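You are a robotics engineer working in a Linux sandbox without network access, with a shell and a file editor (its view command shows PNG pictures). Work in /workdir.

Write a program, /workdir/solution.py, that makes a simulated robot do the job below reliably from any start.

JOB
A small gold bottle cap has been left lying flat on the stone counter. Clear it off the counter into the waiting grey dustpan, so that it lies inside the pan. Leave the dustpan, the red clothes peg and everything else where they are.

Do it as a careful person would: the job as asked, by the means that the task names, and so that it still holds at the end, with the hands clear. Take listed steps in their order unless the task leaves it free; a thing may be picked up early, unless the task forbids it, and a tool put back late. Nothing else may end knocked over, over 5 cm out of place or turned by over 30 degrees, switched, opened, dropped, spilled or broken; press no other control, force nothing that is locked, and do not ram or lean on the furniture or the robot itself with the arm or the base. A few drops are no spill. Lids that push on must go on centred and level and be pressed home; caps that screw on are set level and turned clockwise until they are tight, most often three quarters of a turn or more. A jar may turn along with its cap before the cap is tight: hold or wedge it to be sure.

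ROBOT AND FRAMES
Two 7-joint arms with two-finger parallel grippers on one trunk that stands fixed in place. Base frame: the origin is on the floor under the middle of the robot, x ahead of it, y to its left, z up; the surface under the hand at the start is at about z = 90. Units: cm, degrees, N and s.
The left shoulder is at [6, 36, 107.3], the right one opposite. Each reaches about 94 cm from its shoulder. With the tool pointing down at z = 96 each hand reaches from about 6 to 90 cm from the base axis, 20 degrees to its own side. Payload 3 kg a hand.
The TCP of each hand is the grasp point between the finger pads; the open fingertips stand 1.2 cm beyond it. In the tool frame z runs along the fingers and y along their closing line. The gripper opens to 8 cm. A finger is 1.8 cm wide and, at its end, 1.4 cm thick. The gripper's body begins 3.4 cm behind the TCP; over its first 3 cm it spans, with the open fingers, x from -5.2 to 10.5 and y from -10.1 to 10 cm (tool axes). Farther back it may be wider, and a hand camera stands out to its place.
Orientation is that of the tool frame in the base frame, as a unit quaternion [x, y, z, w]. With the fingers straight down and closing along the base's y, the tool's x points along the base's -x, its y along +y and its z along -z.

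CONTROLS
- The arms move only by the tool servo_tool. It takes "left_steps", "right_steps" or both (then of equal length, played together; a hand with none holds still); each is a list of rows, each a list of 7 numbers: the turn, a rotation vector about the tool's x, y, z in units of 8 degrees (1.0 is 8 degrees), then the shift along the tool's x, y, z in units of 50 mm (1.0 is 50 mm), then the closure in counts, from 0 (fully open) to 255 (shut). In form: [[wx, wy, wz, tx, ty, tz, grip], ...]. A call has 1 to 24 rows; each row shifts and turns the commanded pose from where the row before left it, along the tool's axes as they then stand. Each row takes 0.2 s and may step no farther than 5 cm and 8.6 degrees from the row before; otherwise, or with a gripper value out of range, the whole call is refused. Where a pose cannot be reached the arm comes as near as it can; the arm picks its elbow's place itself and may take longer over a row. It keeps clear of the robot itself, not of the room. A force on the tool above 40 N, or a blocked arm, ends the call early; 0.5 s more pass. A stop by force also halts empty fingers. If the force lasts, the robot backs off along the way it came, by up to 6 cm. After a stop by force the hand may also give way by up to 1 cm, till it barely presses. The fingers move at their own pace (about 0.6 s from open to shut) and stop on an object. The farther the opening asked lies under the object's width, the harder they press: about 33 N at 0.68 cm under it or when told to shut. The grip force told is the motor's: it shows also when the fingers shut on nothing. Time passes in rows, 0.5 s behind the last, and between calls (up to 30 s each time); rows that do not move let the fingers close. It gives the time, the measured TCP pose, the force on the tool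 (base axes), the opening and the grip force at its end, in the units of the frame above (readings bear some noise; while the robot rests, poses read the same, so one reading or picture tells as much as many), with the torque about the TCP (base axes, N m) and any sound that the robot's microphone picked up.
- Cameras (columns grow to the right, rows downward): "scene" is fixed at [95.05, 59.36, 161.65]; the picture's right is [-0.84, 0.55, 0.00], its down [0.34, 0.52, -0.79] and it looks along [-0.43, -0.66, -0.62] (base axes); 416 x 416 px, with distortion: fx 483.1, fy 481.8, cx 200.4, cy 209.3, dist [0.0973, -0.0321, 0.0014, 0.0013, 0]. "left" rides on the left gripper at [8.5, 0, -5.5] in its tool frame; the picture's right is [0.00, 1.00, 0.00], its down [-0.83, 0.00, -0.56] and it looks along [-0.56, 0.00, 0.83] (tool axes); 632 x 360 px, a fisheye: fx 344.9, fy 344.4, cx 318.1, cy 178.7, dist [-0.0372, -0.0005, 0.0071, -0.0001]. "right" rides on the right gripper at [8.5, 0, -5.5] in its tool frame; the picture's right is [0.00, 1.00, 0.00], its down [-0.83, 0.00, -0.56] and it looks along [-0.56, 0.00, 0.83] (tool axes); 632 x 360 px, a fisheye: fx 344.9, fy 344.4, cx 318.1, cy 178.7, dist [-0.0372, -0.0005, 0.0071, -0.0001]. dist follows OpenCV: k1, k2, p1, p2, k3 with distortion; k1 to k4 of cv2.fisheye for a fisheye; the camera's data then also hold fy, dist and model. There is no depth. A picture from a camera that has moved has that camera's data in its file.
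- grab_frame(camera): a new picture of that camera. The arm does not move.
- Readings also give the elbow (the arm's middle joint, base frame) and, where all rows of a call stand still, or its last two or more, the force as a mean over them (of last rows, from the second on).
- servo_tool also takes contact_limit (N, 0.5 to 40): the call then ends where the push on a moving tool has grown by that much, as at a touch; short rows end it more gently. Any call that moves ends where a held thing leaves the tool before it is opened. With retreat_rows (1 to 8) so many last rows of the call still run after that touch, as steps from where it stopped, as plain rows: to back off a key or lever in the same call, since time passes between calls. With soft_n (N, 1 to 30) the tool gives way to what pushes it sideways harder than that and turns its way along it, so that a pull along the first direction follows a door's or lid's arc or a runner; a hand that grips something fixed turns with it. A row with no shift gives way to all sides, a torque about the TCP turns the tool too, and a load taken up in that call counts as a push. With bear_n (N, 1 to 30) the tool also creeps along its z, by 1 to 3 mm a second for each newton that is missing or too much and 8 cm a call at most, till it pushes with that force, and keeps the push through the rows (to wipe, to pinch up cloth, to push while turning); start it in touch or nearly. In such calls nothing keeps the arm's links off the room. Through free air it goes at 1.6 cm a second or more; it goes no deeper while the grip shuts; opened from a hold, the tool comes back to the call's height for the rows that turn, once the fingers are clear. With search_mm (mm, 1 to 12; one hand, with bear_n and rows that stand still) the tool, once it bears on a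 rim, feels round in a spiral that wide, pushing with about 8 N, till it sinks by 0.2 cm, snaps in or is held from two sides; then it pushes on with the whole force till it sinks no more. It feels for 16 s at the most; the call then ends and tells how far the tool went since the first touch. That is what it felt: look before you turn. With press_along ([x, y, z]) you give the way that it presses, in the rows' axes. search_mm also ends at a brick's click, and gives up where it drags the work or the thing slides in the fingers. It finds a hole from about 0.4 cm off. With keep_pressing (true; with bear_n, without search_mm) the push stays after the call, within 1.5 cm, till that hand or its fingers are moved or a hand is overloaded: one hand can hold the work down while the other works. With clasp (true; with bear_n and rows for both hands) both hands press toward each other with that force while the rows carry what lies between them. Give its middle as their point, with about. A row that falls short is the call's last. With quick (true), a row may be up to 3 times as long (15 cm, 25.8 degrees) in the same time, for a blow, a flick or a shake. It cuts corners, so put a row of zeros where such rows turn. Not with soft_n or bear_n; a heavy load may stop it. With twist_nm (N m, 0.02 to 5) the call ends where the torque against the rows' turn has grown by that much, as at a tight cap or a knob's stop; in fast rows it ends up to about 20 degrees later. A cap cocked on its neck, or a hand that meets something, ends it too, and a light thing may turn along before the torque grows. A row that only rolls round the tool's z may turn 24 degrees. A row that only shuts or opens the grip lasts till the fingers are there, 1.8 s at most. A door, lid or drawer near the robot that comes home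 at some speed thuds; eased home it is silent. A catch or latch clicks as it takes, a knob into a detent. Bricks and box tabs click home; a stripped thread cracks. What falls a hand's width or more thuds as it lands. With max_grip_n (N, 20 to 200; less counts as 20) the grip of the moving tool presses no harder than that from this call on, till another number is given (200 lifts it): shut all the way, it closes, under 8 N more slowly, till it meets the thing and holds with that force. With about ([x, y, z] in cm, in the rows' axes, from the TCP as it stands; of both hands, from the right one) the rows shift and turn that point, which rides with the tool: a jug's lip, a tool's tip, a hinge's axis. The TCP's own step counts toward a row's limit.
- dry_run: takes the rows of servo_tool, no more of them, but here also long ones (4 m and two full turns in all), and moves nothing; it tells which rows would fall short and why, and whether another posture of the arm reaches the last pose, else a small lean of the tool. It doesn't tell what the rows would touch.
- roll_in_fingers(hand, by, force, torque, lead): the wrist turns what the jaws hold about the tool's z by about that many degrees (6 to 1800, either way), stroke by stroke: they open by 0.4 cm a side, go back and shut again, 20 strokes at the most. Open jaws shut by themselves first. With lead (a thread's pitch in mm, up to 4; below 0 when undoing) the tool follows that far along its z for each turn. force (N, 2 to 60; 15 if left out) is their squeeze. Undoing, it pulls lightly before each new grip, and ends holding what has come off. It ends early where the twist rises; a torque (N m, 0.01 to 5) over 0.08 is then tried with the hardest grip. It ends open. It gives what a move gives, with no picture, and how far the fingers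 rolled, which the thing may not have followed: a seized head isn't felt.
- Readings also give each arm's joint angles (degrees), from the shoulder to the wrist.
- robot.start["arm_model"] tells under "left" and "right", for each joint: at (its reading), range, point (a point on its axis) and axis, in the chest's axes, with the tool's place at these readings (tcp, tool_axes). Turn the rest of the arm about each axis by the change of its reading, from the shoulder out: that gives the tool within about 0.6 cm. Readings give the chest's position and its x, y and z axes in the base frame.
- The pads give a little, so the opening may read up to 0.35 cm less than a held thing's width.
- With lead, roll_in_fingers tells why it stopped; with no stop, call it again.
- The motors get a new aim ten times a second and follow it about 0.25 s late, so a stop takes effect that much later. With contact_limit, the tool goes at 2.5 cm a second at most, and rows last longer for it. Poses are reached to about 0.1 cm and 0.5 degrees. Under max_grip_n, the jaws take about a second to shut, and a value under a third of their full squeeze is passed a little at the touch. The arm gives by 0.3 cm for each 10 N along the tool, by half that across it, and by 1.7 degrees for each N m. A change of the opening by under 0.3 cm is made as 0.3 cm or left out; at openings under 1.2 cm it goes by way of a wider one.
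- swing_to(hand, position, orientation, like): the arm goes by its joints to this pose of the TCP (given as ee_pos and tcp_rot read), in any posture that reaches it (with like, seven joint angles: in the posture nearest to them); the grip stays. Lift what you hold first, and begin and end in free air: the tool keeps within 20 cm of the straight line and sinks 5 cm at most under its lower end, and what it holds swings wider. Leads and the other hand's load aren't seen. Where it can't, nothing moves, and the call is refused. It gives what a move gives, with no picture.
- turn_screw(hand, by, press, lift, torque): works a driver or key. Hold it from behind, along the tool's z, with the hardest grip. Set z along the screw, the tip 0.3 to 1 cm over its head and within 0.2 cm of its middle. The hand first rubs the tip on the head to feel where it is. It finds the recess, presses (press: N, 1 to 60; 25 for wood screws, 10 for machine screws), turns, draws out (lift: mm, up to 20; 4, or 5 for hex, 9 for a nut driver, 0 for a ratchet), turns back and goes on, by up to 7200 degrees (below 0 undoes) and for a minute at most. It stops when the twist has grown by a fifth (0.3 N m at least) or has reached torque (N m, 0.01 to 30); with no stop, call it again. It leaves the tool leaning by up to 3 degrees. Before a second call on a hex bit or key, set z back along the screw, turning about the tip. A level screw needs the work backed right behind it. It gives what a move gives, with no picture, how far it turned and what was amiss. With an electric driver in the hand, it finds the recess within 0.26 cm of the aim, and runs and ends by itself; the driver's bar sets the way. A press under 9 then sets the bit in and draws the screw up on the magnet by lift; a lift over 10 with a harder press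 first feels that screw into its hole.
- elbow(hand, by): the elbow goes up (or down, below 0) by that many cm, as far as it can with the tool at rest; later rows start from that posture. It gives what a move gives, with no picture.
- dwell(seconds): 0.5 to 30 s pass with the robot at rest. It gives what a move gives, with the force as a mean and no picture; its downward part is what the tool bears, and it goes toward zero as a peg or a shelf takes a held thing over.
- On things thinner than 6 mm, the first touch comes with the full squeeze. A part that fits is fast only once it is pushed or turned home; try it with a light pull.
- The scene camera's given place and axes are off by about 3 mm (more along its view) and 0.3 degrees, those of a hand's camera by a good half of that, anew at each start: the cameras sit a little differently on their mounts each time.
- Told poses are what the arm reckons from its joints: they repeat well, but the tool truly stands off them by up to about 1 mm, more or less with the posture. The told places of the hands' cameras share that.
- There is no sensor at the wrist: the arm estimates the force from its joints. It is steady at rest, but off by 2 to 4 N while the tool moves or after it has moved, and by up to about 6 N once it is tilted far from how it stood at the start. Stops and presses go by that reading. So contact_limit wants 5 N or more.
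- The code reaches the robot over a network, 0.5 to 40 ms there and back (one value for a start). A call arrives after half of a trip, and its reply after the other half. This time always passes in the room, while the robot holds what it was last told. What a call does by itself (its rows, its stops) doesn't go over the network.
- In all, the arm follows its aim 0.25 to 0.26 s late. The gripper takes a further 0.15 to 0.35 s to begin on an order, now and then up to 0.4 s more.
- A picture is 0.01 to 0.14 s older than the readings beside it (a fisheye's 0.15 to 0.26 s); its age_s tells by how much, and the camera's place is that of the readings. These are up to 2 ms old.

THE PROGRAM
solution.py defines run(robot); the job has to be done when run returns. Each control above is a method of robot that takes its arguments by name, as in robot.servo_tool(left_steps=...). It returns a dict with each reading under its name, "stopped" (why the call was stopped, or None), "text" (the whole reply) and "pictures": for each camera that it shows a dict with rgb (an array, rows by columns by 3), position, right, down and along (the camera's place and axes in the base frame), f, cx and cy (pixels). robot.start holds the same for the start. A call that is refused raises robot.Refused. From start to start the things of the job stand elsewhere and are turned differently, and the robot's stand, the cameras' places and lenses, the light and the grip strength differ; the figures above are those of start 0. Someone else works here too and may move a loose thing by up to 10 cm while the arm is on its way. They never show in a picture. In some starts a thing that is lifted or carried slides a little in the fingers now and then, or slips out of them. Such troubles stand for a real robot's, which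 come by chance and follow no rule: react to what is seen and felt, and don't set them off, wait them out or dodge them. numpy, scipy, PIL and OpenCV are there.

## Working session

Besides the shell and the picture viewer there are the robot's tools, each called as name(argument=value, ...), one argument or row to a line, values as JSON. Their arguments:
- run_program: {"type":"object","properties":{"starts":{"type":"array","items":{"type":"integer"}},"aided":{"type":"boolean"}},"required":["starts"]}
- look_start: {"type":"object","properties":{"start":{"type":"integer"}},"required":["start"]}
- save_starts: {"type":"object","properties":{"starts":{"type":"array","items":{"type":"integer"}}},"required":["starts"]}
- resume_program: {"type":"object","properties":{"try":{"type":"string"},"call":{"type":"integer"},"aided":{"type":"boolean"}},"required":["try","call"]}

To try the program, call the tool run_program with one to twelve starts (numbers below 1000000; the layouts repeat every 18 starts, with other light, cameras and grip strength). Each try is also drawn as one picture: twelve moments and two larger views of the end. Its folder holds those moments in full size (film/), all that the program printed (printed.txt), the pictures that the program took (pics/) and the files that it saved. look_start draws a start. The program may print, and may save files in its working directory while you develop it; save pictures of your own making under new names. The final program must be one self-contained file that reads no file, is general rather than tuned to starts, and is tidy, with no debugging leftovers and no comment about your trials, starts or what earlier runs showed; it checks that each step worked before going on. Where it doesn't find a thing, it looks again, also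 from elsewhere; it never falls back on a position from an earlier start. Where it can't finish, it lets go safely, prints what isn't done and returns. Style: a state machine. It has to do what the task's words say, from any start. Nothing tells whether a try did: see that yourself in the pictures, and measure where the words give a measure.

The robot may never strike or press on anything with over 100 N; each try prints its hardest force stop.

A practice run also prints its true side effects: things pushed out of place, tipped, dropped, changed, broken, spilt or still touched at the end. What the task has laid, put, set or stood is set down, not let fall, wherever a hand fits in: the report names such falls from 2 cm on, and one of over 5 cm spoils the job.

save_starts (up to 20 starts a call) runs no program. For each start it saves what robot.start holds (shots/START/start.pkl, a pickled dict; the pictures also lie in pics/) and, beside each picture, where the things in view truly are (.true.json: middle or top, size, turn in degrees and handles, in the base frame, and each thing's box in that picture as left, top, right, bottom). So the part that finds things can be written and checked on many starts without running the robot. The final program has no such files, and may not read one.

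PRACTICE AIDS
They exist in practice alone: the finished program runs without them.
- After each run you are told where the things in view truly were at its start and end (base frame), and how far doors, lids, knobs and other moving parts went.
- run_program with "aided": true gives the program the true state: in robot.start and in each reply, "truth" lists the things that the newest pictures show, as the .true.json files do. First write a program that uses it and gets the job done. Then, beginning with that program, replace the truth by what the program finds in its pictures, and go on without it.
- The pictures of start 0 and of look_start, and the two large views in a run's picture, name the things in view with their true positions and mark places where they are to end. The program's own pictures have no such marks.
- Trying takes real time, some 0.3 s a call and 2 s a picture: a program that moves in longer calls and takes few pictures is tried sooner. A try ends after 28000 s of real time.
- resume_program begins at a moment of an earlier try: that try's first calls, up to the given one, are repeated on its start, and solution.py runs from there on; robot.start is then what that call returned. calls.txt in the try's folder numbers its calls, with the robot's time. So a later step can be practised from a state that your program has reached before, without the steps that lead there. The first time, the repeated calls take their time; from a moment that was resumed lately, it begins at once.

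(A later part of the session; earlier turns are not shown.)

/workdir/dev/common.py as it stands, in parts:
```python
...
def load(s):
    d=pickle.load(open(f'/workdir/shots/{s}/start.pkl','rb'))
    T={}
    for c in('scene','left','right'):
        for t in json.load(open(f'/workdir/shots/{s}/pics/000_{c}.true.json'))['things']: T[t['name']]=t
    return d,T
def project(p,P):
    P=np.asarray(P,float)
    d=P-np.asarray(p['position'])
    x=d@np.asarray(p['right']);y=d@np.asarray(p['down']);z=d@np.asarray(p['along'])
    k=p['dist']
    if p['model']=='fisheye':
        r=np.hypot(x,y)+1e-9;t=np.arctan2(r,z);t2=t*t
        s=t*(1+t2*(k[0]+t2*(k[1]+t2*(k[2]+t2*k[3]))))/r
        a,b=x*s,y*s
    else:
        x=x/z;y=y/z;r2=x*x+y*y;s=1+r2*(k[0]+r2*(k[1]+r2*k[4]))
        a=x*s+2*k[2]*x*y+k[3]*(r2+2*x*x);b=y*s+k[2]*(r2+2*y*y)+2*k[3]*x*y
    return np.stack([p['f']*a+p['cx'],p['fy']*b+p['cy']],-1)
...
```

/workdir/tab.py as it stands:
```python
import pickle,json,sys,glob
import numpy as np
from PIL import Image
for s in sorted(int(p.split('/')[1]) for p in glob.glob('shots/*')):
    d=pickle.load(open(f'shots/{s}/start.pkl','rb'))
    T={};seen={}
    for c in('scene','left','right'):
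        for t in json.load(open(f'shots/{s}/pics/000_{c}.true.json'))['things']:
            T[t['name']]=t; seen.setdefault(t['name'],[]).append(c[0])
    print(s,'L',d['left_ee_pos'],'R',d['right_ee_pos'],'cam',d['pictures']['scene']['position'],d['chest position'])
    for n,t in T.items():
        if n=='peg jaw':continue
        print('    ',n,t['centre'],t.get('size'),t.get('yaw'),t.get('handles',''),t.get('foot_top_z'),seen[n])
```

View /tmp/r.png

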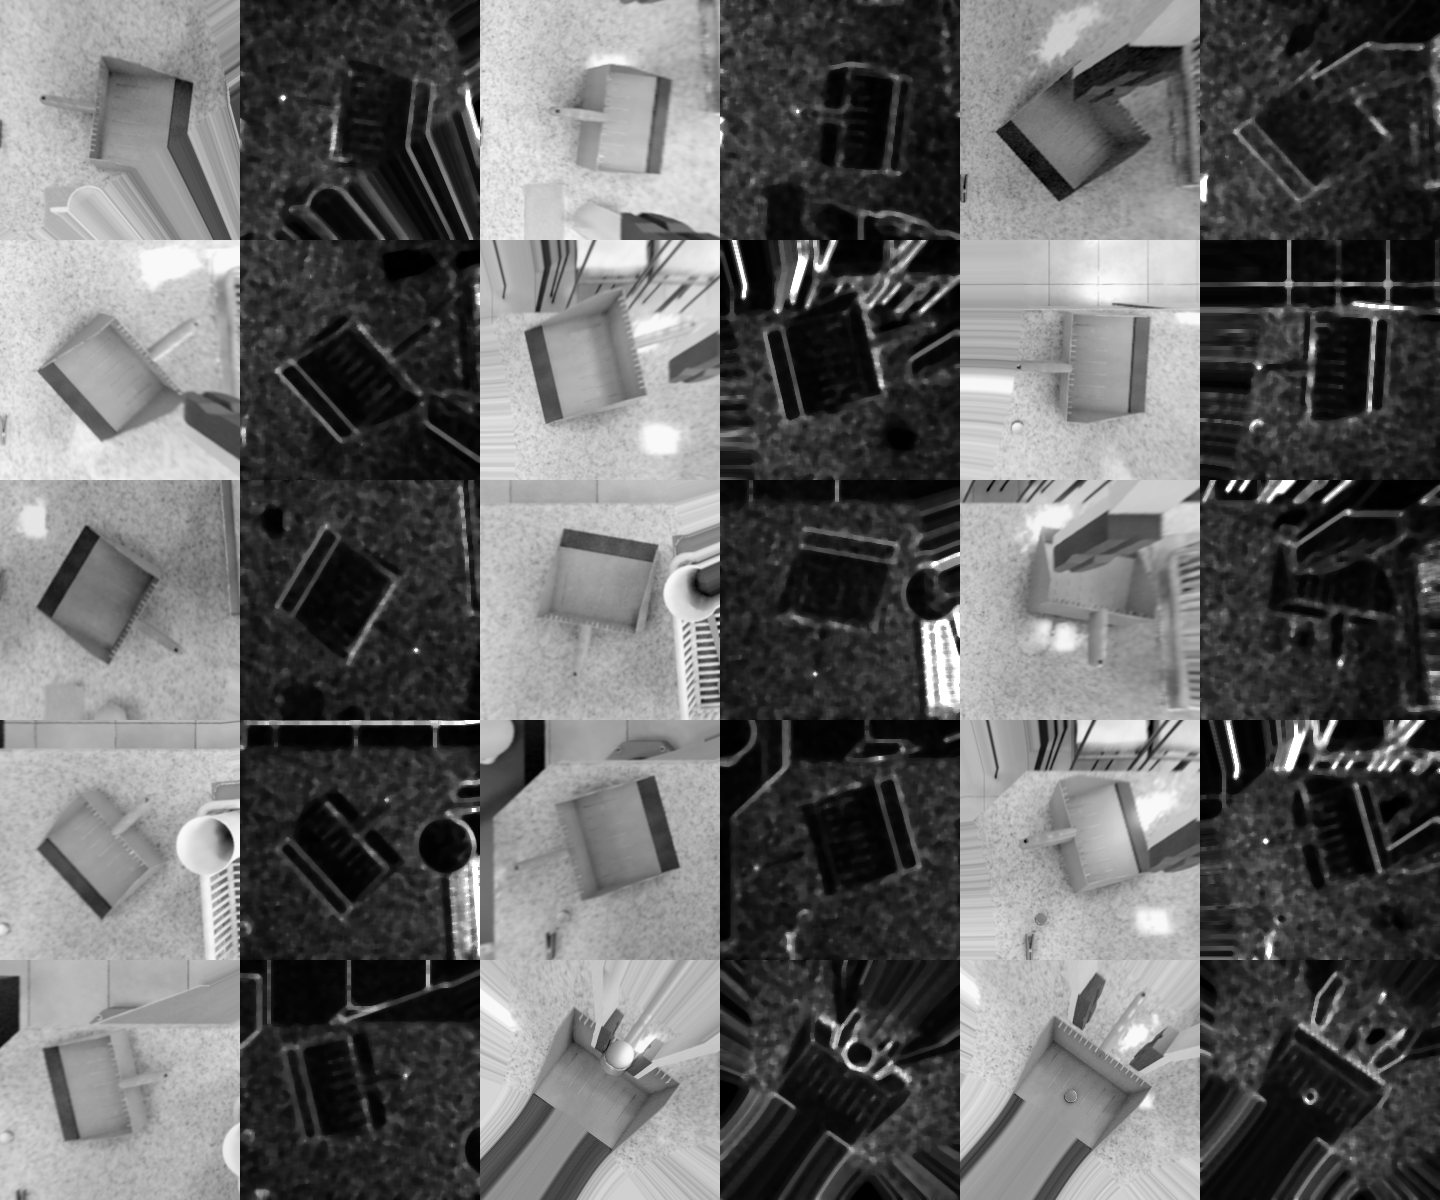

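save_starts(
  starts=[18,19,20,21,22,23,24,25,26,27,28,29,30,31,32,33,34,35,36,37],
)

```text
shots/18: start.pkl, pics/000_scene.true.json, pics/000_right.true.json, pics/000_left.true.json
shots/19: start.pkl, pics/000_scene.true.json, pics/000_right.true.json, pics/000_left.true.json
shots/20: start.pkl, pics/000_scene.true.json, pics/000_right.true.json, pics/000_left.true.json
shots/21: start.pkl, pics/000_scene.true.json, pics/000_right.true.json, pics/000_left.true.json
shots/22: start.pkl, pics/000_scene.true.json, pics/000_right.true.json, pics/000_left.true.json
shots/23: start.pkl, pics/000_scene.true.json, pics/000_right.true.json, pics/000_left.true.json
shots/24: start.pkl, pics/000_scene.true.json, pics/000_right.true.json, pics/000_left.true.json
shots/25: start.pkl, pics/000_scene.true.json, pics/000_right.true.json, pics/000_left.true.json
shots/26: start.pkl, pics/000_scene.true.json, pics/000_right.true.json, pics/000_left.true.json
shots/27: start.pkl, pics/000_scene.true.json, pics/000_right.true.json, pics/000_left.true.json
shots/28: start.pkl, pics/000_scene.true.json, pics/000_right.true.json, pics/000_left.true.json
shots/29: start.pkl, pics/000_scene.true.json, pics/000_right.true.json, pics/000_left.true.json
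shots/30: start.pkl, pics/000_scene.true.json, pics/000_right.true.json, pics/000_left.true.json
shots/31: start.pkl, pics/000_scene.true.json, pics/000_right.true.json, pics/000_left.true.json
shots/32: start.pkl, pics/000_scene.true.json, pics/000_right.true.json, pics/000_left.true.json
shots/33: start.pkl, pics/000_scene.true.json, pics/000_right.true.json, pics/000_left.true.json
shots/34: start.pkl, pics/000_scene.true.json, pics/000_right.true.json, pics/000_left.true.json
shots/35: start.pkl, pics/000_scene.true.json, pics/000_right.true.json, pics/000_left.true.json
shots/36: start.pkl, pics/000_scene.true.json, pics/000_right.true.json, pics/000_left.true.json
shots/37: start.pkl, pics/000_scene.true.json, pics/000_right.true.json, pics/000_left.true.json
```

save_starts(
  starts=[38,39,40,41,42,43,44,45,46,47,48,49,50,51,52,53,54,55,56,57],
)

```text
shots/38: start.pkl, pics/000_scene.true.json, pics/000_right.true.json, pics/000_left.true.json
shots/39: start.pkl, pics/000_scene.true.json, pics/000_right.true.json, pics/000_left.true.json
shots/40: start.pkl, pics/000_scene.true.json, pics/000_right.true.json, pics/000_left.true.json
shots/41: start.pkl, pics/000_scene.true.json, pics/000_right.true.json, pics/000_left.true.json
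shots/42: start.pkl, pics/000_scene.true.json, pics/000_right.true.json, pics/000_left.true.json
shots/43: start.pkl, pics/000_scene.true.json, pics/000_right.true.json, pics/000_left.true.json
shots/44: start.pkl, pics/000_scene.true.json, pics/000_right.true.json, pics/000_left.true.json
shots/45: start.pkl, pics/000_scene.true.json, pics/000_right.true.json, pics/000_left.true.json
shots/46: start.pkl, pics/000_scene.true.json, pics/000_right.true.json, pics/000_left.true.json
shots/47: start.pkl, pics/000_scene.true.json, pics/000_right.true.json, pics/000_left.true.json
shots/48: start.pkl, pics/000_scene.true.json, pics/000_right.true.json, pics/000_left.true.json
shots/49: start.pkl, pics/000_scene.true.json, pics/000_right.true.json, pics/000_left.true.json
shots/50: start.pkl, pics/000_scene.true.json, pics/000_right.true.json, pics/000_left.true.json
shots/51: start.pkl, pics/000_scene.true.json, pics/000_right.true.json, pics/000_left.true.json
shots/52: start.pkl, pics/000_scene.true.json, pics/000_right.true.json, pics/000_left.true.json
shots/53: start.pkl, pics/000_scene.true.json, pics/000_right.true.json, pics/000_left.true.json
shots/54: start.pkl, pics/000_scene.true.json, pics/000_right.true.json, pics/000_left.true.json
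shots/55: start.pkl, pics/000_scene.true.json, pics/000_right.true.json, pics/000_left.true.json
shots/56: start.pkl, pics/000_scene.true.json, pics/000_right.true.json, pics/000_left.true.json
shots/57: start.pkl, pics/000_scene.true.json, pics/000_right.true.json, pics/000_left.true.json
```

save_starts(
  starts=[58,59,60,61,62,63,64,65,66,67,68,69,70,71,72,73,74,75,76,77],
)

```text
shots/58: start.pkl, pics/000_scene.true.json, pics/000_right.true.json, pics/000_left.true.json
shots/59: start.pkl, pics/000_scene.true.json, pics/000_right.true.json, pics/000_left.true.json
shots/60: start.pkl, pics/000_scene.true.json, pics/000_right.true.json, pics/000_left.true.json
shots/61: start.pkl, pics/000_scene.true.json, pics/000_right.true.json, pics/000_left.true.json
shots/62: start.pkl, pics/000_scene.true.json, pics/000_right.true.json, pics/000_left.true.json
shots/63: start.pkl, pics/000_scene.true.json, pics/000_right.true.json, pics/000_left.true.json
shots/64: start.pkl, pics/000_scene.true.json, pics/000_right.true.json, pics/000_left.true.json
shots/65: start.pkl, pics/000_scene.true.json, pics/000_right.true.json, pics/000_left.true.json
shots/66: start.pkl, pics/000_scene.true.json, pics/000_right.true.json, pics/000_left.true.json
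shots/67: start.pkl, pics/000_scene.true.json, pics/000_right.true.json, pics/000_left.true.json
shots/68: start.pkl, pics/000_scene.true.json, pics/000_right.true.json, pics/000_left.true.json
shots/69: start.pkl, pics/000_scene.true.json, pics/000_right.true.json, pics/000_left.true.json
shots/70: start.pkl, pics/000_scene.true.json, pics/000_right.true.json, pics/000_left.true.json
shots/71: start.pkl, pics/000_scene.true.json, pics/000_right.true.json, pics/000_left.true.json
shots/72: start.pkl, pics/000_scene.true.json, pics/000_right.true.json, pics/000_left.true.json
shots/73: start.pkl, pics/000_scene.true.json, pics/000_right.true.json, pics/000_left.true.json
shots/74: start.pkl, pics/000_scene.true.json, pics/000_right.true.json, pics/000_left.true.json
shots/75: start.pkl, pics/000_scene.true.json, pics/000_right.true.json, pics/000_left.true.json
shots/76: start.pkl, pics/000_scene.true.json, pics/000_right.true.json, pics/000_left.true.json
shots/77: start.pkl, pics/000_scene.true.json, pics/000_right.true.json, pics/000_left.true.json
```

```bash
cd /workdir; python3 tab.py | grep -A3 -E '^(0|18|36|54|72|2|20|38) '; cd dev; cat > capcrops.py <<'E'
from common import *
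out=[]
for s in range(78):
    d,T=load(s)
    for c,p in d['pictures'].items():
        uv=project(p,T['crown cap']['centre']);h,w=p['rgb'].shape[:2]
        if 8<uv[0]<w-8 and 8<uv[1]<h-8:
            r=14 if c=='scene' else 24
            out.append(cv2.resize(cv2.getRectSubPix(p['rgb'],(2*r,2*r),tuple(map(float,uv))),(96,96),interpolation=cv2.INTER_NEAREST))
while len(out)%16:out.append(out[0]*0)
cv2.imwrite('/tmp/r.png',np.vstack([np.hstack(out[i:i+16]) for i in range(0,len(out),16)])[...,::-1])
E
python3 capcrops.py
```

```text
0 L [31.43, 11.79, 127.56] R [54.09, -17.69, 123.12] cam [ 95.05  59.36 161.65] [0.0, 0.0, 107.29]
     crown cap [39.0, -11.7, 90.3] [3.3, 3.3, 0.6] 90.0  [90.0, 90.6] ['s', 'l', 'r']
     dustpan [70.5, 13.8, 93.2] [34.3, 24.5, 6.4] 7.0 [[58.7, 12.3, 94.9]] [90.0, 96.4] ['s', 'l', 'r']
     clothes peg [40.6, 17.0, 90.5] [7.2, 0.9, 1.0] -90.0  [90.0, 91.0] ['s', 'l', 'r']
--
2 L [49.45, 30.67, 119.51] R [50.38, -13.02, 125.91] cam [132.23 -19.51 163.99] [-0.01, 0.01, 107.31]
     crown cap [48.7, 11.2, 90.3] [3.3, 3.3, 0.6] -172.0  [90.0, 90.6] ['s', 'l', 'r']
     dustpan [83.0, -7.8, 93.2] [34.3, 24.5, 6.4] 94.0 [[83.7, -19.6, 94.9]] [90.0, 96.4] ['s', 'l', 'r']
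     clothes peg [45.9, 23.0, 90.5] [7.2, 0.9, 1.0] -90.0  [90.0, 91.0] ['s', 'l', 'r']
--
18 L [31.31, 12.13, 122.98] R [46.41, -14.14, 125.95] cam [ 84.9  -42.12 174.09] [0.0, -0.01, 107.31]
     crown cap [39.0, -11.7, 90.3] [3.3, 3.3, 0.6] 90.0  [90.0, 90.6] ['s', 'l', 'r']
     dustpan [70.5, 13.8, 93.2] [34.3, 24.5, 6.4] 7.0 [[58.7, 12.3, 94.9]] [90.0, 96.4] ['s', 'l', 'r']
     clothes peg [40.6, 17.0, 90.5] [7.2, 0.9, 1.0] -90.0  [90.0, 91.0] ['s', 'l', 'r']
--
20 L [43.67, 21.21, 120.85] R [53.04, -15.05, 118.78] cam [ 92.18 -46.28 181.81] [-0.01, -0.0, 107.3]
     crown cap [48.7, 11.2, 90.3] [3.3, 3.3, 0.6] -172.0  [90.0, 90.6] ['s', 'l', 'r']
     dustpan [83.0, -7.8, 93.2] [34.3, 24.5, 6.4] 94.0 [[83.7, -19.6, 94.9]] [90.0, 96.4] ['s', 'l', 'r']
     clothes peg [45.9, 23.0, 90.5] [7.2, 0.9, 1.0] -90.0  [90.0, 91.0] ['s', 'l', 'r']
--
36 L [31.18, 12.36, 127.44] R [60.42, -28.86, 121.13] cam [ 36.14  51.25 175.42] [-0.0, -0.01, 107.31]
     crown cap [39.0, -11.7, 90.3] [3.3, 3.3, 0.6] 90.0  [90.0, 90.6] ['s', 'l', 'r']
     dustpan [70.5, 13.8, 93.2] [34.3, 24.5, 6.4] 7.0 [[58.7, 12.3, 94.9]] [90.0, 96.4] ['s', 'l', 'r']
     clothes peg [40.6, 17.0, 90.5] [7.2, 0.9, 1.0] -90.0  [90.0, 91.0] ['s', 'l', 'r']
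--
38 L [44.62, 19.05, 122.74] R [51.37, -23.96, 119.35] cam [105.46 -45.39 174.79] [-0.0, -0.01, 107.3]
     crown cap [48.7, 11.2, 90.3] [3.3, 3.3, 0.6] -172.0  [90.0, 90.6] ['s', 'l', 'r']
     dustpan [83.0, -7.8, 93.2] [34.3, 24.5, 6.4] 94.0 [[83.7, -19.6, 94.9]] [90.0, 96.4] ['s', 'l', 'r']
     clothes peg [45.9, 23.0, 90.5] [7.2, 0.9, 1.0] -90.0  [90.0, 91.0] ['s', 'l', 'r']
--
54 L [31.36, 11.91, 127.37] R [51.56, -21.23, 126.33] cam [114.96 -26.76 159.39] [-0.01, 0.0, 107.31]
     crown cap [39.0, -11.7, 90.3] [3.3, 3.3, 0.6] 90.0  [90.0, 90.6] ['s', 'l', 'r']
     dustpan [70.5, 13.8, 93.2] [34.3, 24.5, 6.4] 7.0 [[58.7, 12.3, 94.9]] [90.0, 96.4] ['s', 'l', 'r']
     clothes peg [40.6, 17.0, 90.5] [7.2, 0.9, 1.0] -90.0  [90.0, 91.0] ['s', 'l', 'r']
--
72 L [31.74, 11.06, 126.05] R [54.57, -25.44, 120.36] cam [ 18.25  59.08 162.98] [0.01, 0.0, 107.3]
     crown cap [39.0, -11.7, 90.3] [3.3, 3.3, 0.6] 90.0  [90.0, 90.6] ['s', 'l', 'r']
     dustpan [70.5, 13.8, 93.2] [34.3, 24.5, 6.4] 7.0 [[58.7, 12.3, 94.9]] [90.0, 96.4] ['s', 'l', 'r']
     clothes peg [40.6, 17.0, 90.5] [7.2, 0.9, 1.0] -90.0  [90.0, 91.0] ['s', 'l', 'r']
```

View /tmp/r.png

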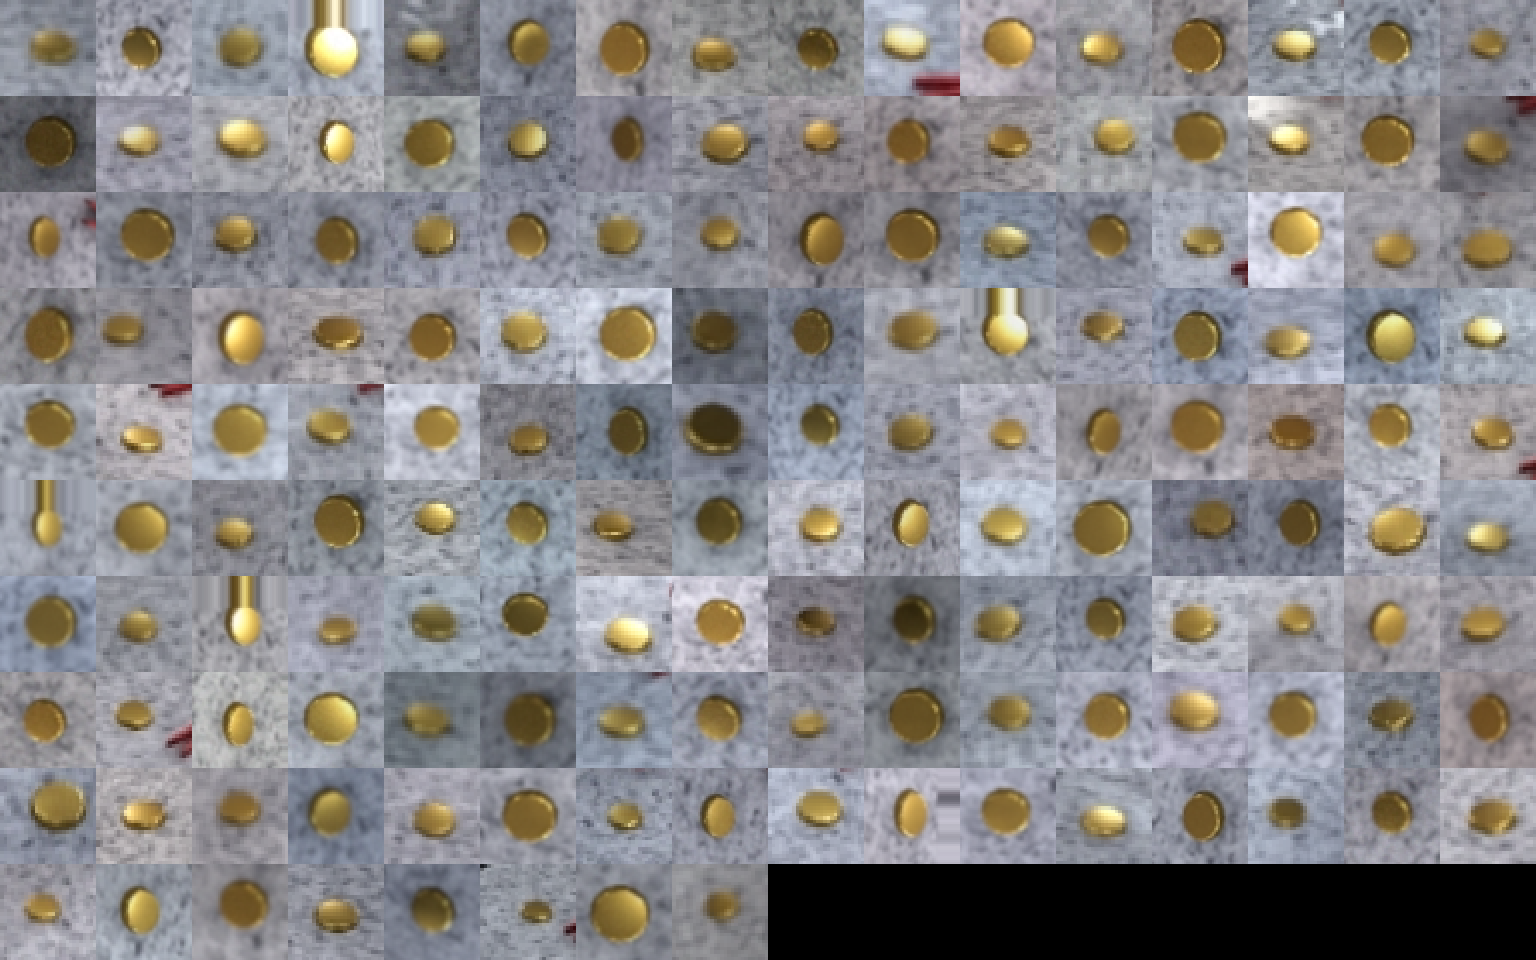

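```bash
cd /workdir/dev; cat > vis.py <<'E'
from collections import namedtuple

import cv2
import numpy as np
from scipy.ndimage import map_coordinates, maximum_filter
from scipy.spatial.transform import Rotation

# Lengths are in cm, angles in degrees.
COUNTER_Z = 90.0
WORK_AREA = np.array([[12.0, -62.0], [116.0, 62.0]])

CAP_RADIUS = 1.6
CAP_HEIGHT = 0.6

# The pan's frame: u runs from the handle to the lip, v across it, heights from the counter.
PAN_HANDLE_END, PAN_BACK, PAN_KNEE, PAN_LIP, PAN_FRONT = -17.2, -4.1, 1.2, 12.6, 17.1
PAN_HALF_WIDTH = 12.0
PAN_FLOOR, PAN_LIP_TOP, PAN_WALL_TOP, PAN_HANDLE_TOP = 0.4, 0.6, 5.2, 6.4

MAP_CELL = 0.25


# ---------------------------------------------------------------- cameras

def project(pic, points):
    """Pixels of base-frame points; NaN where the camera does not look."""
    offset = np.asarray(points, float) - pic["position"]
    x, y, z = (offset @ np.asarray(pic[axis]) for axis in ("right", "down", "along"))
    k = pic["dist"]
    radius = np.hypot(x, y) + 1e-9
    angle = np.arctan2(radius, z)
    if pic["model"] == "fisheye":
        a2 = angle ** 2
        scale = angle * (1 + a2 * (k[0] + a2 * (k[1] + a2 * (k[2] + a2 * k[3])))) / radius
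        a, b, in_front = x * scale, y * scale, angle < 1.3
    else:
        x, y = x / np.maximum(z, 1e-3), y / np.maximum(z, 1e-3)
        r2 = x * x + y * y
        scale = 1 + r2 * (k[0] + r2 * (k[1] + r2 * k[4]))
        a = x * scale + 2 * k[2] * x * y + k[3] * (r2 + 2 * x * x)
        b = y * scale + k[2] * (r2 + 2 * y * y) + 2 * k[3] * x * y
        in_front = angle < 0.85
    pixels = np.stack([pic["f"] * a + pic["cx"], pic["fy"] * b + pic["cy"]], -1)
    return np.where(in_front[..., None], pixels, np.nan)


def back_project(pic, pixels, z):
    """The x and y at which the pixels' rays meet the level z; NaN for rays that miss it."""
    pixels = np.asarray(pixels, float).reshape(-1, 1, 2)
    matrix = np.array([[pic["f"], 0, pic["cx"]], [0, pic["fy"], pic["cy"]], [0, 0, 1]], float)
    undistort = cv2.fisheye.undistortPoints if pic["model"] == "fisheye" else cv2.undistortPoints
    flat = undistort(pixels, matrix, np.asarray(pic["dist"], float)).reshape(-1, 2)
    rays = flat @ np.array([pic["right"], pic["down"]]) + pic["along"]
    fall = np.where(rays[:, 2:] < -0.05, rays[:, 2:], np.nan)
    return pic["position"][:2] + rays[:, :2] * (z - pic["position"][2]) / fall


def balanced(pic):
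    """The picture's red, green and blue, scaled so that the stone is grey."""
    rgb = cv2.GaussianBlur(pic["rgb"].astype(np.float32), (0, 0), 0.7) + 4
    pixels = rgb.reshape(-1, 3)
    cast = np.median(pixels / pixels.mean(1, keepdims=True), axis=0)
    return np.moveaxis(rgb / cast, -1, 0)


# ---------------------------------------------------------------- the cap and its neighbours

Sighting = namedtuple("Sighting", "xy misfit")


def find_caps(pic, z=COUNTER_Z):
    """Gold discs of the cap's size that lie on grey at the level z, the likeliest first."""
    r, g, b = balanced(pic)
    yellow = ((np.minimum(r, g) - b) / np.maximum(r, g) > 0.17) & (g > 0.62 * r)
    coloured = np.ptp([r, g, b], axis=0) / np.max([r, g, b], axis=0) > 0.25
    height, width = yellow.shape
    level = z + CAP_HEIGHT / 2
    turn = np.linspace(0, 2 * np.pi, 32, endpoint=False)
    circle = np.stack([np.cos(turn), np.sin(turn), 0 * turn], -1)
    found = []
    for contour in cv2.findContours(yellow.astype(np.uint8), cv2.RETR_EXTERNAL, cv2.CHAIN_APPROX_NONE)[0]:
        hull = cv2.convexHull(contour).reshape(-1, 2)
        if cv2.contourArea(hull) < 10 or hull.min() < 1 or (hull >= [width - 1, height - 1]).any():
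            continue
        outline = back_project(pic, hull, level).astype(np.float32)
        if not ((outline > WORK_AREA[0]) & (outline < WORK_AREA[1])).all():
            continue
        moments = cv2.moments(outline)
        xy = np.array([moments["m10"], moments["m01"]]) / moments["m00"]
        spread = np.array([[moments["mu20"], moments["mu11"]], [moments["mu11"], moments["mu02"]]])
        short, long = 2 * np.sqrt(np.linalg.eigvalsh(spread / moments["m00"]))
        if not (0.6 < short / CAP_RADIUS < 1.3 and 0.7 < long / CAP_RADIUS < 1.7 and long < 1.9 * short):
            continue
        ring = project(pic, [*xy, level] + circle * (long + 1.0))
        ring = ring[((ring >= 0) & (ring < [width, height])).all(1)].astype(int)
        clutter = coloured[ring[:, 1], ring[:, 0]].mean() if len(ring) else 1.0
        if clutter < 0.25:
            found.append(Sighting(xy, abs(short / CAP_RADIUS - 1) + (1 - short / long) + 2 * clutter))
    return sorted(found, key=lambda sighting: sighting.misfit)


# ---------------------------------------------------------------- the pan

class Pan(namedtuple("Pan", "x y yaw")):
    """Where the dustpan stands."""

    def to_base(self, local):
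        return Rotation.from_euler("z", self.yaw, degrees=True).apply(local) + [self.x, self.y, COUNTER_Z]

    def to_local(self, points):
        offset = np.asarray(points, float) - [self.x, self.y, COUNTER_Z]
        return Rotation.from_euler("z", -self.yaw, degrees=True).apply(offset)


class TopView:
    """A picture's log brightness, laid out on the counter as seen from above."""

    def __init__(self, pic, hidden=None):
        self.eye = np.asarray(pic["position"], float)
        x, y = np.meshgrid(*(np.arange(low, high, MAP_CELL) for low, high in WORK_AREA.T), indexing="ij")
        pixels = np.nan_to_num(project(pic, np.stack([x, y, 0 * x + COUNTER_Z], -1)), nan=-9).astype(np.float32)
        grey = np.log(cv2.GaussianBlur(pic["rgb"].mean(2).astype(np.float32), (0, 0), 0.7) + 8)
        if hidden is not None:
            grey[hidden] = np.nan
        self.shade = cv2.remap(grey, pixels[..., 0], pixels[..., 1], cv2.INTER_LINEAR, borderValue=np.nan)
        self.smooth = cv2.GaussianBlur(self.shade, (5, 5), 0.8)

    def flatten(self, points):
        """Where points above the counter appear on it."""
        stretch = (self.eye[2] - COUNTER_Z) / (self.eye[2] - points[..., 2:])
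        return self.eye[:2] + (points[..., :2] - self.eye[:2]) * stretch

    def sample(self, xy, layer=None):
        cells = np.moveaxis((xy - WORK_AREA[0]) / MAP_CELL, -1, 0)
        return map_coordinates(self.smooth if layer is None else layer, cells, order=1, cval=np.nan)


def lip_guesses(view, count=4):
    """Pans whose lip would be one of the darkest bars of the lip's size in the view."""
    cell = 2 * MAP_CELL
    shade = view.smooth[::2, ::2]
    side = int(np.hypot(*shade.shape))
    middle = (np.array(shade.shape) - 1) / 2
    peaks = []
    for yaw in range(0, 180, 4):
        c, s = np.cos(np.radians(yaw)), np.sin(np.radians(yaw))
        axes = np.array([[c, -s], [s, c]])
        origin = middle - axes @ [side / 2, side / 2]
        warp = np.column_stack([axes[::-1, ::-1], origin[::-1]])
        turned = cv2.warpAffine(shade, warp, (side, side), flags=cv2.WARP_INVERSE_MAP | cv2.INTER_NEAREST,
                                borderValue=np.nan)
        band = cv2.sepFilter2D(turned, -1, np.ones(3) / 3, np.ones(3) / 3)
        ahead = np.roll(band, -7, 0) - np.roll(band, -2, 0)
        behind = np.roll(band, 7, 0) - np.roll(band, 2, 0)
        bar = np.nan_to_num(np.clip(np.minimum(ahead, behind) / 0.25, -0.5, 1))
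        ends = cv2.blur(bar, (7, 1))
        score = cv2.blur(bar, (45, 1)) - 0.2 * (np.roll(ends, 29, 1) + np.roll(ends, -29, 1))
        for at in np.argwhere((score > 0.3) & (score == maximum_filter(score, 15))):
            peaks.append((score[tuple(at)], WORK_AREA[0] + cell * (origin + axes @ at), yaw))
    kept = []
    for _, xy, yaw in sorted(peaks, key=lambda peak: -peak[0]):
        if len(kept) < count and all(np.linalg.norm(xy - other) > 6 for other, _ in kept):
            kept.append((xy, yaw))
    reach = (PAN_LIP + PAN_FRONT) / 2
    return [Pan(xy[0] - reach * np.cos(np.radians(a)), xy[1] - reach * np.sin(np.radians(a)), a)
            for xy, yaw in kept for a in (yaw, yaw - 180)]


def pan_edges(view, pan):
    """Points on the pan's outline and on its lip's inner edge, in its own frame.

    Each comes with the direction toward the brighter side and the kind of its edge.
    """
    corners = np.array([(u, side * PAN_HALF_WIDTH, h) for side in (-1, 1) for u, h in
                        ((PAN_BACK, 0), (PAN_BACK, PAN_WALL_TOP), (PAN_KNEE, PAN_WALL_TOP), (PAN_FRONT, 0.1))])
    hull = corners[cv2.convexHull(view.flatten(pan.to_base(corners)).astype(np.float32), returnPoints=False).ravel()]
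    segments = list(zip(hull, np.roll(hull, -1, 0)))
    segments.append((np.array([PAN_LIP, PAN_HALF_WIDTH - 1, PAN_LIP_TOP]),
                     np.array([PAN_LIP, 1 - PAN_HALF_WIDTH, PAN_LIP_TOP])))
    points, normals, kinds = [], [], []
    for start, end in segments:
        along = np.diff(view.flatten(pan.to_base([start, end])), axis=0)[0]
        count = int(np.linalg.norm(along) / 0.7)
        if start[0] == end[0] and start[0] > PAN_KNEE:
            kind = "front" if start[0] == PAN_FRONT else "inner"
        else:
            kind = "back" if start[0] == end[0] == PAN_BACK and start[1] != end[1] else "side"
        for share in (np.arange(count) + 0.5) / max(count, 1):
            points.append(start + share * (end - start))
            normals.append(np.array([along[1], -along[0]]) / np.linalg.norm(along))
            kinds.append(kind)
    return np.array(points), np.array(normals), np.array(kinds)


def edge_steps(view, poses, points, normals, gap):
    """The step in brightness across each edge point, for each pose (x, y, yaw) of the pan."""
    c, s = np.cos(np.radians(poses[:, 2:])), np.sin(np.radians(poses[:, 2:]))
    u, v, h = points.T
    xy = view.flatten(np.stack([poses[:, :1] + c * u - s * v, poses[:, 1:2] + s * u + c * v,
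                                0 * c + COUNTER_Z + h], -1))
    return view.sample(xy + gap * normals) - view.sample(xy - gap * normals)


def fit_pan(view, pan):
    """Slides the pan's model onto the edges near a guess; gives the pan and how well each kind of edge fits."""
    grid = np.stack(np.meshgrid(*[np.arange(-4, 5)] * 3), -1).reshape(-1, 3)
    for step, gap in ((0.6, 0.7), (0.25, 0.4), (0.08, 0.3)):
        points, normals, kinds = pan_edges(view, pan)
        lip = pan.to_base([PAN_LIP, 0, 0])[:2] + grid[:, :2] * step
        yaw = pan.yaw + grid[:, 2] * step * 2.5
        poses = np.column_stack([lip[:, 0] - PAN_LIP * np.cos(np.radians(yaw)),
                                 lip[:, 1] - PAN_LIP * np.sin(np.radians(yaw)), yaw])
        scores = np.nansum(np.tanh(edge_steps(view, poses, points, normals, gap) / 0.4), axis=1)
        pan = Pan(*poses[np.argmax(scores - 1e-3 * np.abs(grid).sum(1))])
    points, normals, kinds = pan_edges(view, pan)
    steps = edge_steps(view, np.array([pan]), points, normals, 0.4)[0]
    fit = {}
    for kind in ("front", "inner", "side", "back"):
        mine = steps[kinds == kind]
        fit[kind] = (np.isfinite(mine).mean(), np.nansum(np.clip(mine / 0.12, -1, 1)) / len(mine))
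    return pan, fit
E
cat > evalvis.py <<'E'
from common import *
import vis,time
from vis import *
res=[]
for s in range(78):
    d,T=load(s);cap=np.array(T['crown cap']['centre']);P=T['dustpan']
    for c,p in d['pictures'].items():
        uv=project(p,cap);h,w=p['rgb'].shape[:2]
        inview=12<uv[0]<w-12 and 12<uv[1]<h-12
        f=find_caps(p)
        e=[(round(np.linalg.norm(x.xy-cap[:2]),2),round(float(x.misfit),2),x.xy.round()) for x in f]
        if (inview and not f) or len(f)>1 or (f and (e[0][0]>.8 or e[0][1]>.45)): print(s,c,inview,e)
        if f and e[0][0]<2:res.append((c=='scene',e[0][0]))
res=np.array(res);print(len(res),np.percentile(res[res[:,0]==1,1],[50,90,100]),np.percentile(res[res[:,0]==0,1],[50,90,100]))
E
python3 evalvis.py
cat > evalpan.py <<'E'
from common import *
import vis,time,sys
from vis import *
rows=[]
for s in range(78):
    d,T=load(s);P=T['dustpan']
    for c,p in d['pictures'].items():
        t=time.time()
        hid=None
        if c!='scene':
            hid=np.zeros(p['rgb'].shape[:2],bool);hid[255:,40:215]=True;hid[255:,420:600]=True
        v=TopView(p,hid)
        for g in lip_guesses(v):
            pan,fit=fit_pan(v,g)
            l=Pan(*P['centre'][:2],P['yaw']).to_local(pan.to_base([5,0,0]))-[5,0,0]
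            rows.append((s,c,l[0],l[1],(pan.yaw-P['yaw']+180)%360-180,fit))
print(time.time()-t)
pickle.dump(rows,open('/tmp/rows.pkl','wb'))
E
time python3 evalpan.py
```

```text
3 scene True [(np.float64(0.95), 0.21, array([40., -5.]))]
12 scene True [(np.float64(0.95), 0.25, array([33., -6.]))]
14 scene True [(np.float64(1.1), 0.25, array([37., 12.]))]
23 scene True [(np.float64(1.01), 0.21, array([34., -7.]))]
24 scene True [(np.float64(0.86), 0.29, array([ 44., -14.]))]
25 scene True [(np.float64(1.86), 0.26, array([39.,  2.]))]
30 scene True [(np.float64(1.26), 0.35, array([32., -7.]))]
31 scene True [(np.float64(0.92), 0.2, array([ 32., -18.]))]
33 scene True [(np.float64(1.09), 0.21, array([44., 14.]))]
35 scene True [(np.float64(0.85), 0.08, array([41., -7.]))]
42 scene True [(np.float64(1.23), 0.2, array([ 43., -12.]))]
43 scene True [(np.float64(0.94), 0.18, array([41.,  1.]))]
46 scene True [(np.float64(1.15), 0.12, array([45., -8.]))]
48 scene True [(np.float64(1.21), 0.35, array([34., -7.]))]
50 scene True [(np.float64(0.87), 0.26, array([37., 10.]))]
52 scene True [(np.float64(1.34), 0.21, array([44.,  9.]))]
58 scene True [(np.float64(1.02), 0.18, array([39., 15.]))]
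61 scene True [(np.float64(0.85), 0.21, array([40.,  1.]))]
62 scene True [(np.float64(0.86), 0.1, array([ 35., -12.]))]
63 scene True [(np.float64(0.88), 0.18, array([38., -1.]))]
65 scene True [(np.float64(0.97), 0.17, array([ 39., -17.]))]
72 scene True [(np.float64(0.85), 0.26, array([ 40., -12.]))]
76 scene True [(np.float64(0.82), 0.28, array([40., 16.]))]
148 [0.525 1.041 1.86 ] [0.295 0.49  0.72 ]
0.46713995933532715
real	1m53.500s
user	1m52.476s
sys	0m4.141s
```

```bash
cd /workdir/dev; cat > an.py <<'E'
import pickle,numpy as np
rows=pickle.load(open('/tmp/rows.pkl','rb'))
good=[r for r in rows if np.hypot(r[2],r[3])<2.5 and abs(r[4])<6]
bad=[r for r in rows if not(np.hypot(r[2],r[3])<2.5 and abs(r[4])<6)]
q=lambda f:(f['front'][1]+f['inner'][1]+f['side'][1]+f['back'][1])/4
fmt=lambda r:f"{r[0]} {r[1]} {r[2]:.1f} {r[3]:.1f} {r[4]:.1f} q={q(r[5]):.2f} "+' '.join(f"{k}:{a:.2f}/{b:.2f}" for k,(a,b) in r[5].items())
for c in('scene','left','right'):
    g=np.array([r[2:5] for r in good if r[1]==c]);print(c,len(g),g.mean(0).round(2),g.std(0).round(2),np.abs(g).max(0).round(2))
print('worst good');[print(fmt(r)) for r in sorted(good,key=lambda r:q(r[5]))[:25]]
print('best bad');[print(fmt(r)) for r in sorted(bad,key=lambda r:-q(r[5]))[:25]]
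have={(r[0],r[1]) for r in good}
print('missing',[(s,c) for s in range(78) for c in('scene','left','right') if (s,c) not in have])
E
python3 an.py
```

```text
scene 78 [-0.04  0.04 -0.53] [0.53 0.72 1.27] [1.31 2.49 5.7 ]
left 63 [ 0.04  0.17 -0.04] [0.44 0.72 0.9 ] [1.15 2.35 4.7 ]
right 71 [ 0.01  0.25 -0.27] [0.36 0.74 1.2 ] [1.29 2.37 5.7 ]
worst good
29 left 0.3 -0.2 1.7 q=0.26 front:0.50/0.50 inner:0.50/0.50 side:0.53/0.49 back:0.56/-0.45
47 left -0.5 -0.2 1.7 q=0.28 front:0.50/0.50 inner:0.50/0.50 side:0.53/0.53 back:0.56/-0.40
22 scene -0.2 -2.5 -4.7 q=0.37 front:1.00/0.90 inner:1.00/0.87 side:1.00/0.14 back:1.00/-0.44
50 left -0.2 -1.4 0.4 q=0.37 front:0.88/0.86 inner:0.90/0.90 side:0.45/0.43 back:0.94/-0.69
76 scene -0.4 -0.8 -2.1 q=0.37 front:1.00/0.99 inner:1.00/1.00 side:1.00/0.15 back:1.00/-0.64
22 scene 0.1 0.5 -0.8 q=0.38 front:1.00/1.00 inner:1.00/1.00 side:1.00/0.33 back:1.00/-0.79
74 right -0.2 1.5 0.8 q=0.40 front:0.82/0.78 inner:0.77/0.72 side:0.75/0.70 back:1.00/-0.60
58 scene 1.0 0.3 -1.2 q=0.41 front:1.00/0.88 inner:1.00/1.00 side:1.00/0.42 back:1.00/-0.66
45 right -0.0 -0.5 0.7 q=0.43 front:1.00/1.00 inner:1.00/1.00 side:1.00/0.57 back:1.00/-0.86
74 right -0.3 2.2 2.6 q=0.44 front:0.85/0.79 inner:0.81/0.66 side:0.73/0.56 back:1.00/-0.28
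25 scene 1.2 1.4 0.0 q=0.45 front:1.00/1.00 inner:1.00/1.00 side:1.00/0.46 back:1.00/-0.64
9 right -0.1 -0.1 0.9 q=0.46 front:1.00/1.00 inner:1.00/1.00 side:1.00/0.54 back:1.00/-0.70
8 scene 0.4 -0.3 0.6 q=0.47 front:1.00/1.00 inner:1.00/1.00 side:1.00/0.58 back:1.00/-0.71
39 right 0.3 -0.7 -0.7 q=0.47 front:1.00/1.00 inner:1.00/1.00 side:0.82/0.58 back:1.00/-0.72
40 scene -0.3 -1.0 0.8 q=0.48 front:1.00/1.00 inner:1.00/1.00 side:1.00/0.68 back:1.00/-0.75
30 left -0.6 0.9 -0.9 q=0.48 front:1.00/1.00 inner:0.81/0.80 side:0.49/0.44 back:1.00/-0.30
77 scene 0.4 -0.6 0.3 q=0.49 front:1.00/0.99 inner:1.00/1.00 side:1.00/0.76 back:1.00/-0.79
67 scene 0.6 -0.1 -0.8 q=0.49 front:1.00/1.00 inner:1.00/1.00 side:1.00/0.27 back:1.00/-0.31
3 left -0.2 0.4 -1.0 q=0.49 front:1.00/1.00 inner:1.00/1.00 side:0.74/0.34 back:1.00/-0.38
44 scene 0.1 -0.1 -0.6 q=0.49 front:1.00/1.00 inner:1.00/1.00 side:1.00/0.76 back:1.00/-0.79
9 left -0.2 0.5 0.4 q=0.50 front:1.00/0.99 inner:1.00/1.00 side:1.00/0.52 back:1.00/-0.52
27 right -0.3 -0.5 0.7 q=0.50 front:1.00/1.00 inner:1.00/1.00 side:1.00/0.81 back:1.00/-0.81
41 scene -0.6 0.9 -0.9 q=0.50 front:1.00/1.00 inner:1.00/1.00 side:1.00/0.62 back:1.00/-0.62
59 right 0.1 1.2 -0.4 q=0.50 front:1.00/1.00 inner:1.00/1.00 side:0.76/0.67 back:1.00/-0.66
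26 scene 0.1 0.2 -0.8 q=0.50 front:1.00/1.00 inner:1.00/1.00 side:1.00/0.63 back:1.00/-0.61
best bad
40 right 3.0 0.3 179.3 q=0.80 front:1.00/0.82 inner:1.00/0.57 side:1.00/0.81 back:1.00/1.00
23 scene -1.5 -1.6 179.4 q=0.72 front:1.00/0.51 inner:1.00/0.54 side:1.00/0.83 back:1.00/0.99
58 right 2.7 -0.2 178.9 q=0.71 front:1.00/0.46 inner:1.00/0.66 side:1.00/0.73 back:1.00/1.00
76 right 2.7 0.1 178.8 q=0.70 front:1.00/0.44 inner:1.00/0.67 side:1.00/0.70 back:1.00/1.00
8 right 3.1 -0.2 -179.3 q=0.70 front:1.00/0.62 inner:1.00/0.48 side:1.00/0.68 back:1.00/1.00
39 right -1.9 -1.4 179.7 q=0.69 front:1.00/0.57 inner:1.00/0.76 side:1.00/0.57 back:1.00/0.85
62 right 2.8 1.5 -179.9 q=0.68 front:1.00/0.75 inner:1.00/0.36 side:1.00/0.60 back:1.00/0.98
18 scene -0.1 3.5 3.7 q=0.67 front:1.00/0.95 inner:1.00/0.84 side:1.00/0.10 back:1.00/0.80
58 scene 20.6 0.1 -179.5 q=0.66 front:1.00/1.00 inner:1.00/1.00 side:1.00/0.26 back:1.00/0.40
61 right 0.0 -4.8 -0.8 q=0.66 front:1.00/0.93 inner:1.00/0.84 side:0.97/0.05 back:0.92/0.82
39 scene -39.8 -43.6 -0.8 q=0.66 front:1.00/0.96 inner:1.00/0.82 side:0.82/0.43 back:0.84/0.42
26 right 2.8 0.4 179.5 q=0.65 front:1.00/0.71 inner:1.00/0.43 side:1.00/0.47 back:1.00/1.00
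59 scene -44.4 10.9 74.0 q=0.65 front:1.00/0.41 inner:1.00/0.76 side:0.52/0.43 back:1.00/1.00
25 left 3.0 -1.1 -179.8 q=0.65 front:1.00/0.57 inner:1.00/0.37 side:1.00/0.67 back:1.00/0.99
65 left 19.7 0.2 -180.0 q=0.64 front:1.00/1.00 inner:1.00/1.00 side:0.95/0.34 back:0.34/0.24
69 right 2.5 0.4 179.1 q=0.64 front:1.00/0.85 inner:1.00/0.37 side:1.00/0.51 back:1.00/0.85
30 scene -0.6 2.7 3.7 q=0.64 front:1.00/0.89 inner:1.00/0.91 side:1.00/0.07 back:1.00/0.67
41 scene 19.1 0.2 -179.6 q=0.63 front:1.00/1.00 inner:1.00/1.00 side:1.00/0.35 back:1.00/0.18
75 right -2.2 -1.6 179.9 q=0.63 front:1.00/0.53 inner:1.00/0.62 side:1.00/0.49 back:1.00/0.87
74 scene -25.0 40.9 86.1 q=0.63 front:1.00/0.99 inner:1.00/1.00 side:1.00/0.55 back:1.00/-0.04
23 left 19.7 0.3 -179.6 q=0.63 front:1.00/1.00 inner:1.00/1.00 side:0.70/0.37 back:0.79/0.13
66 scene 19.6 -0.4 179.7 q=0.63 front:1.00/0.95 inner:1.00/1.00 side:1.00/0.23 back:1.00/0.32
71 right 0.3 4.5 -2.7 q=0.62 front:1.00/0.83 inner:1.00/0.84 side:1.00/0.10 back:1.00/0.73
30 scene -0.4 -2.9 3.7 q=0.62 front:1.00/0.89 inner:1.00/0.86 side:1.00/0.09 back:1.00/0.66
64 scene 29.2 -54.3 -121.6 q=0.62 front:0.97/0.90 inner:0.97/0.97 side:0.39/0.39 back:0.94/0.23
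missing [(0, 'right'), (1, 'left'), (2, 'left'), (3, 'right'), (4, 'right'), (14, 'left'), (16, 'left'), (18, 'right'), (19, 'left'), (20, 'right'), (21, 'right'), (22, 'right'), (28, 'scene'), (32, 'left'), (36, 'scene'), (37, 'left'), (37, 'right'), (38, 'right'), (39, 'scene'), (49, 'left'), (52, 'left'), (55, 'left'), (56, 'right'), (63, 'left'), (67, 'left'), (68, 'left'), (70, 'left'), (72, 'right'), (73, 'left'), (74, 'left'), (75, 'scene')]
```

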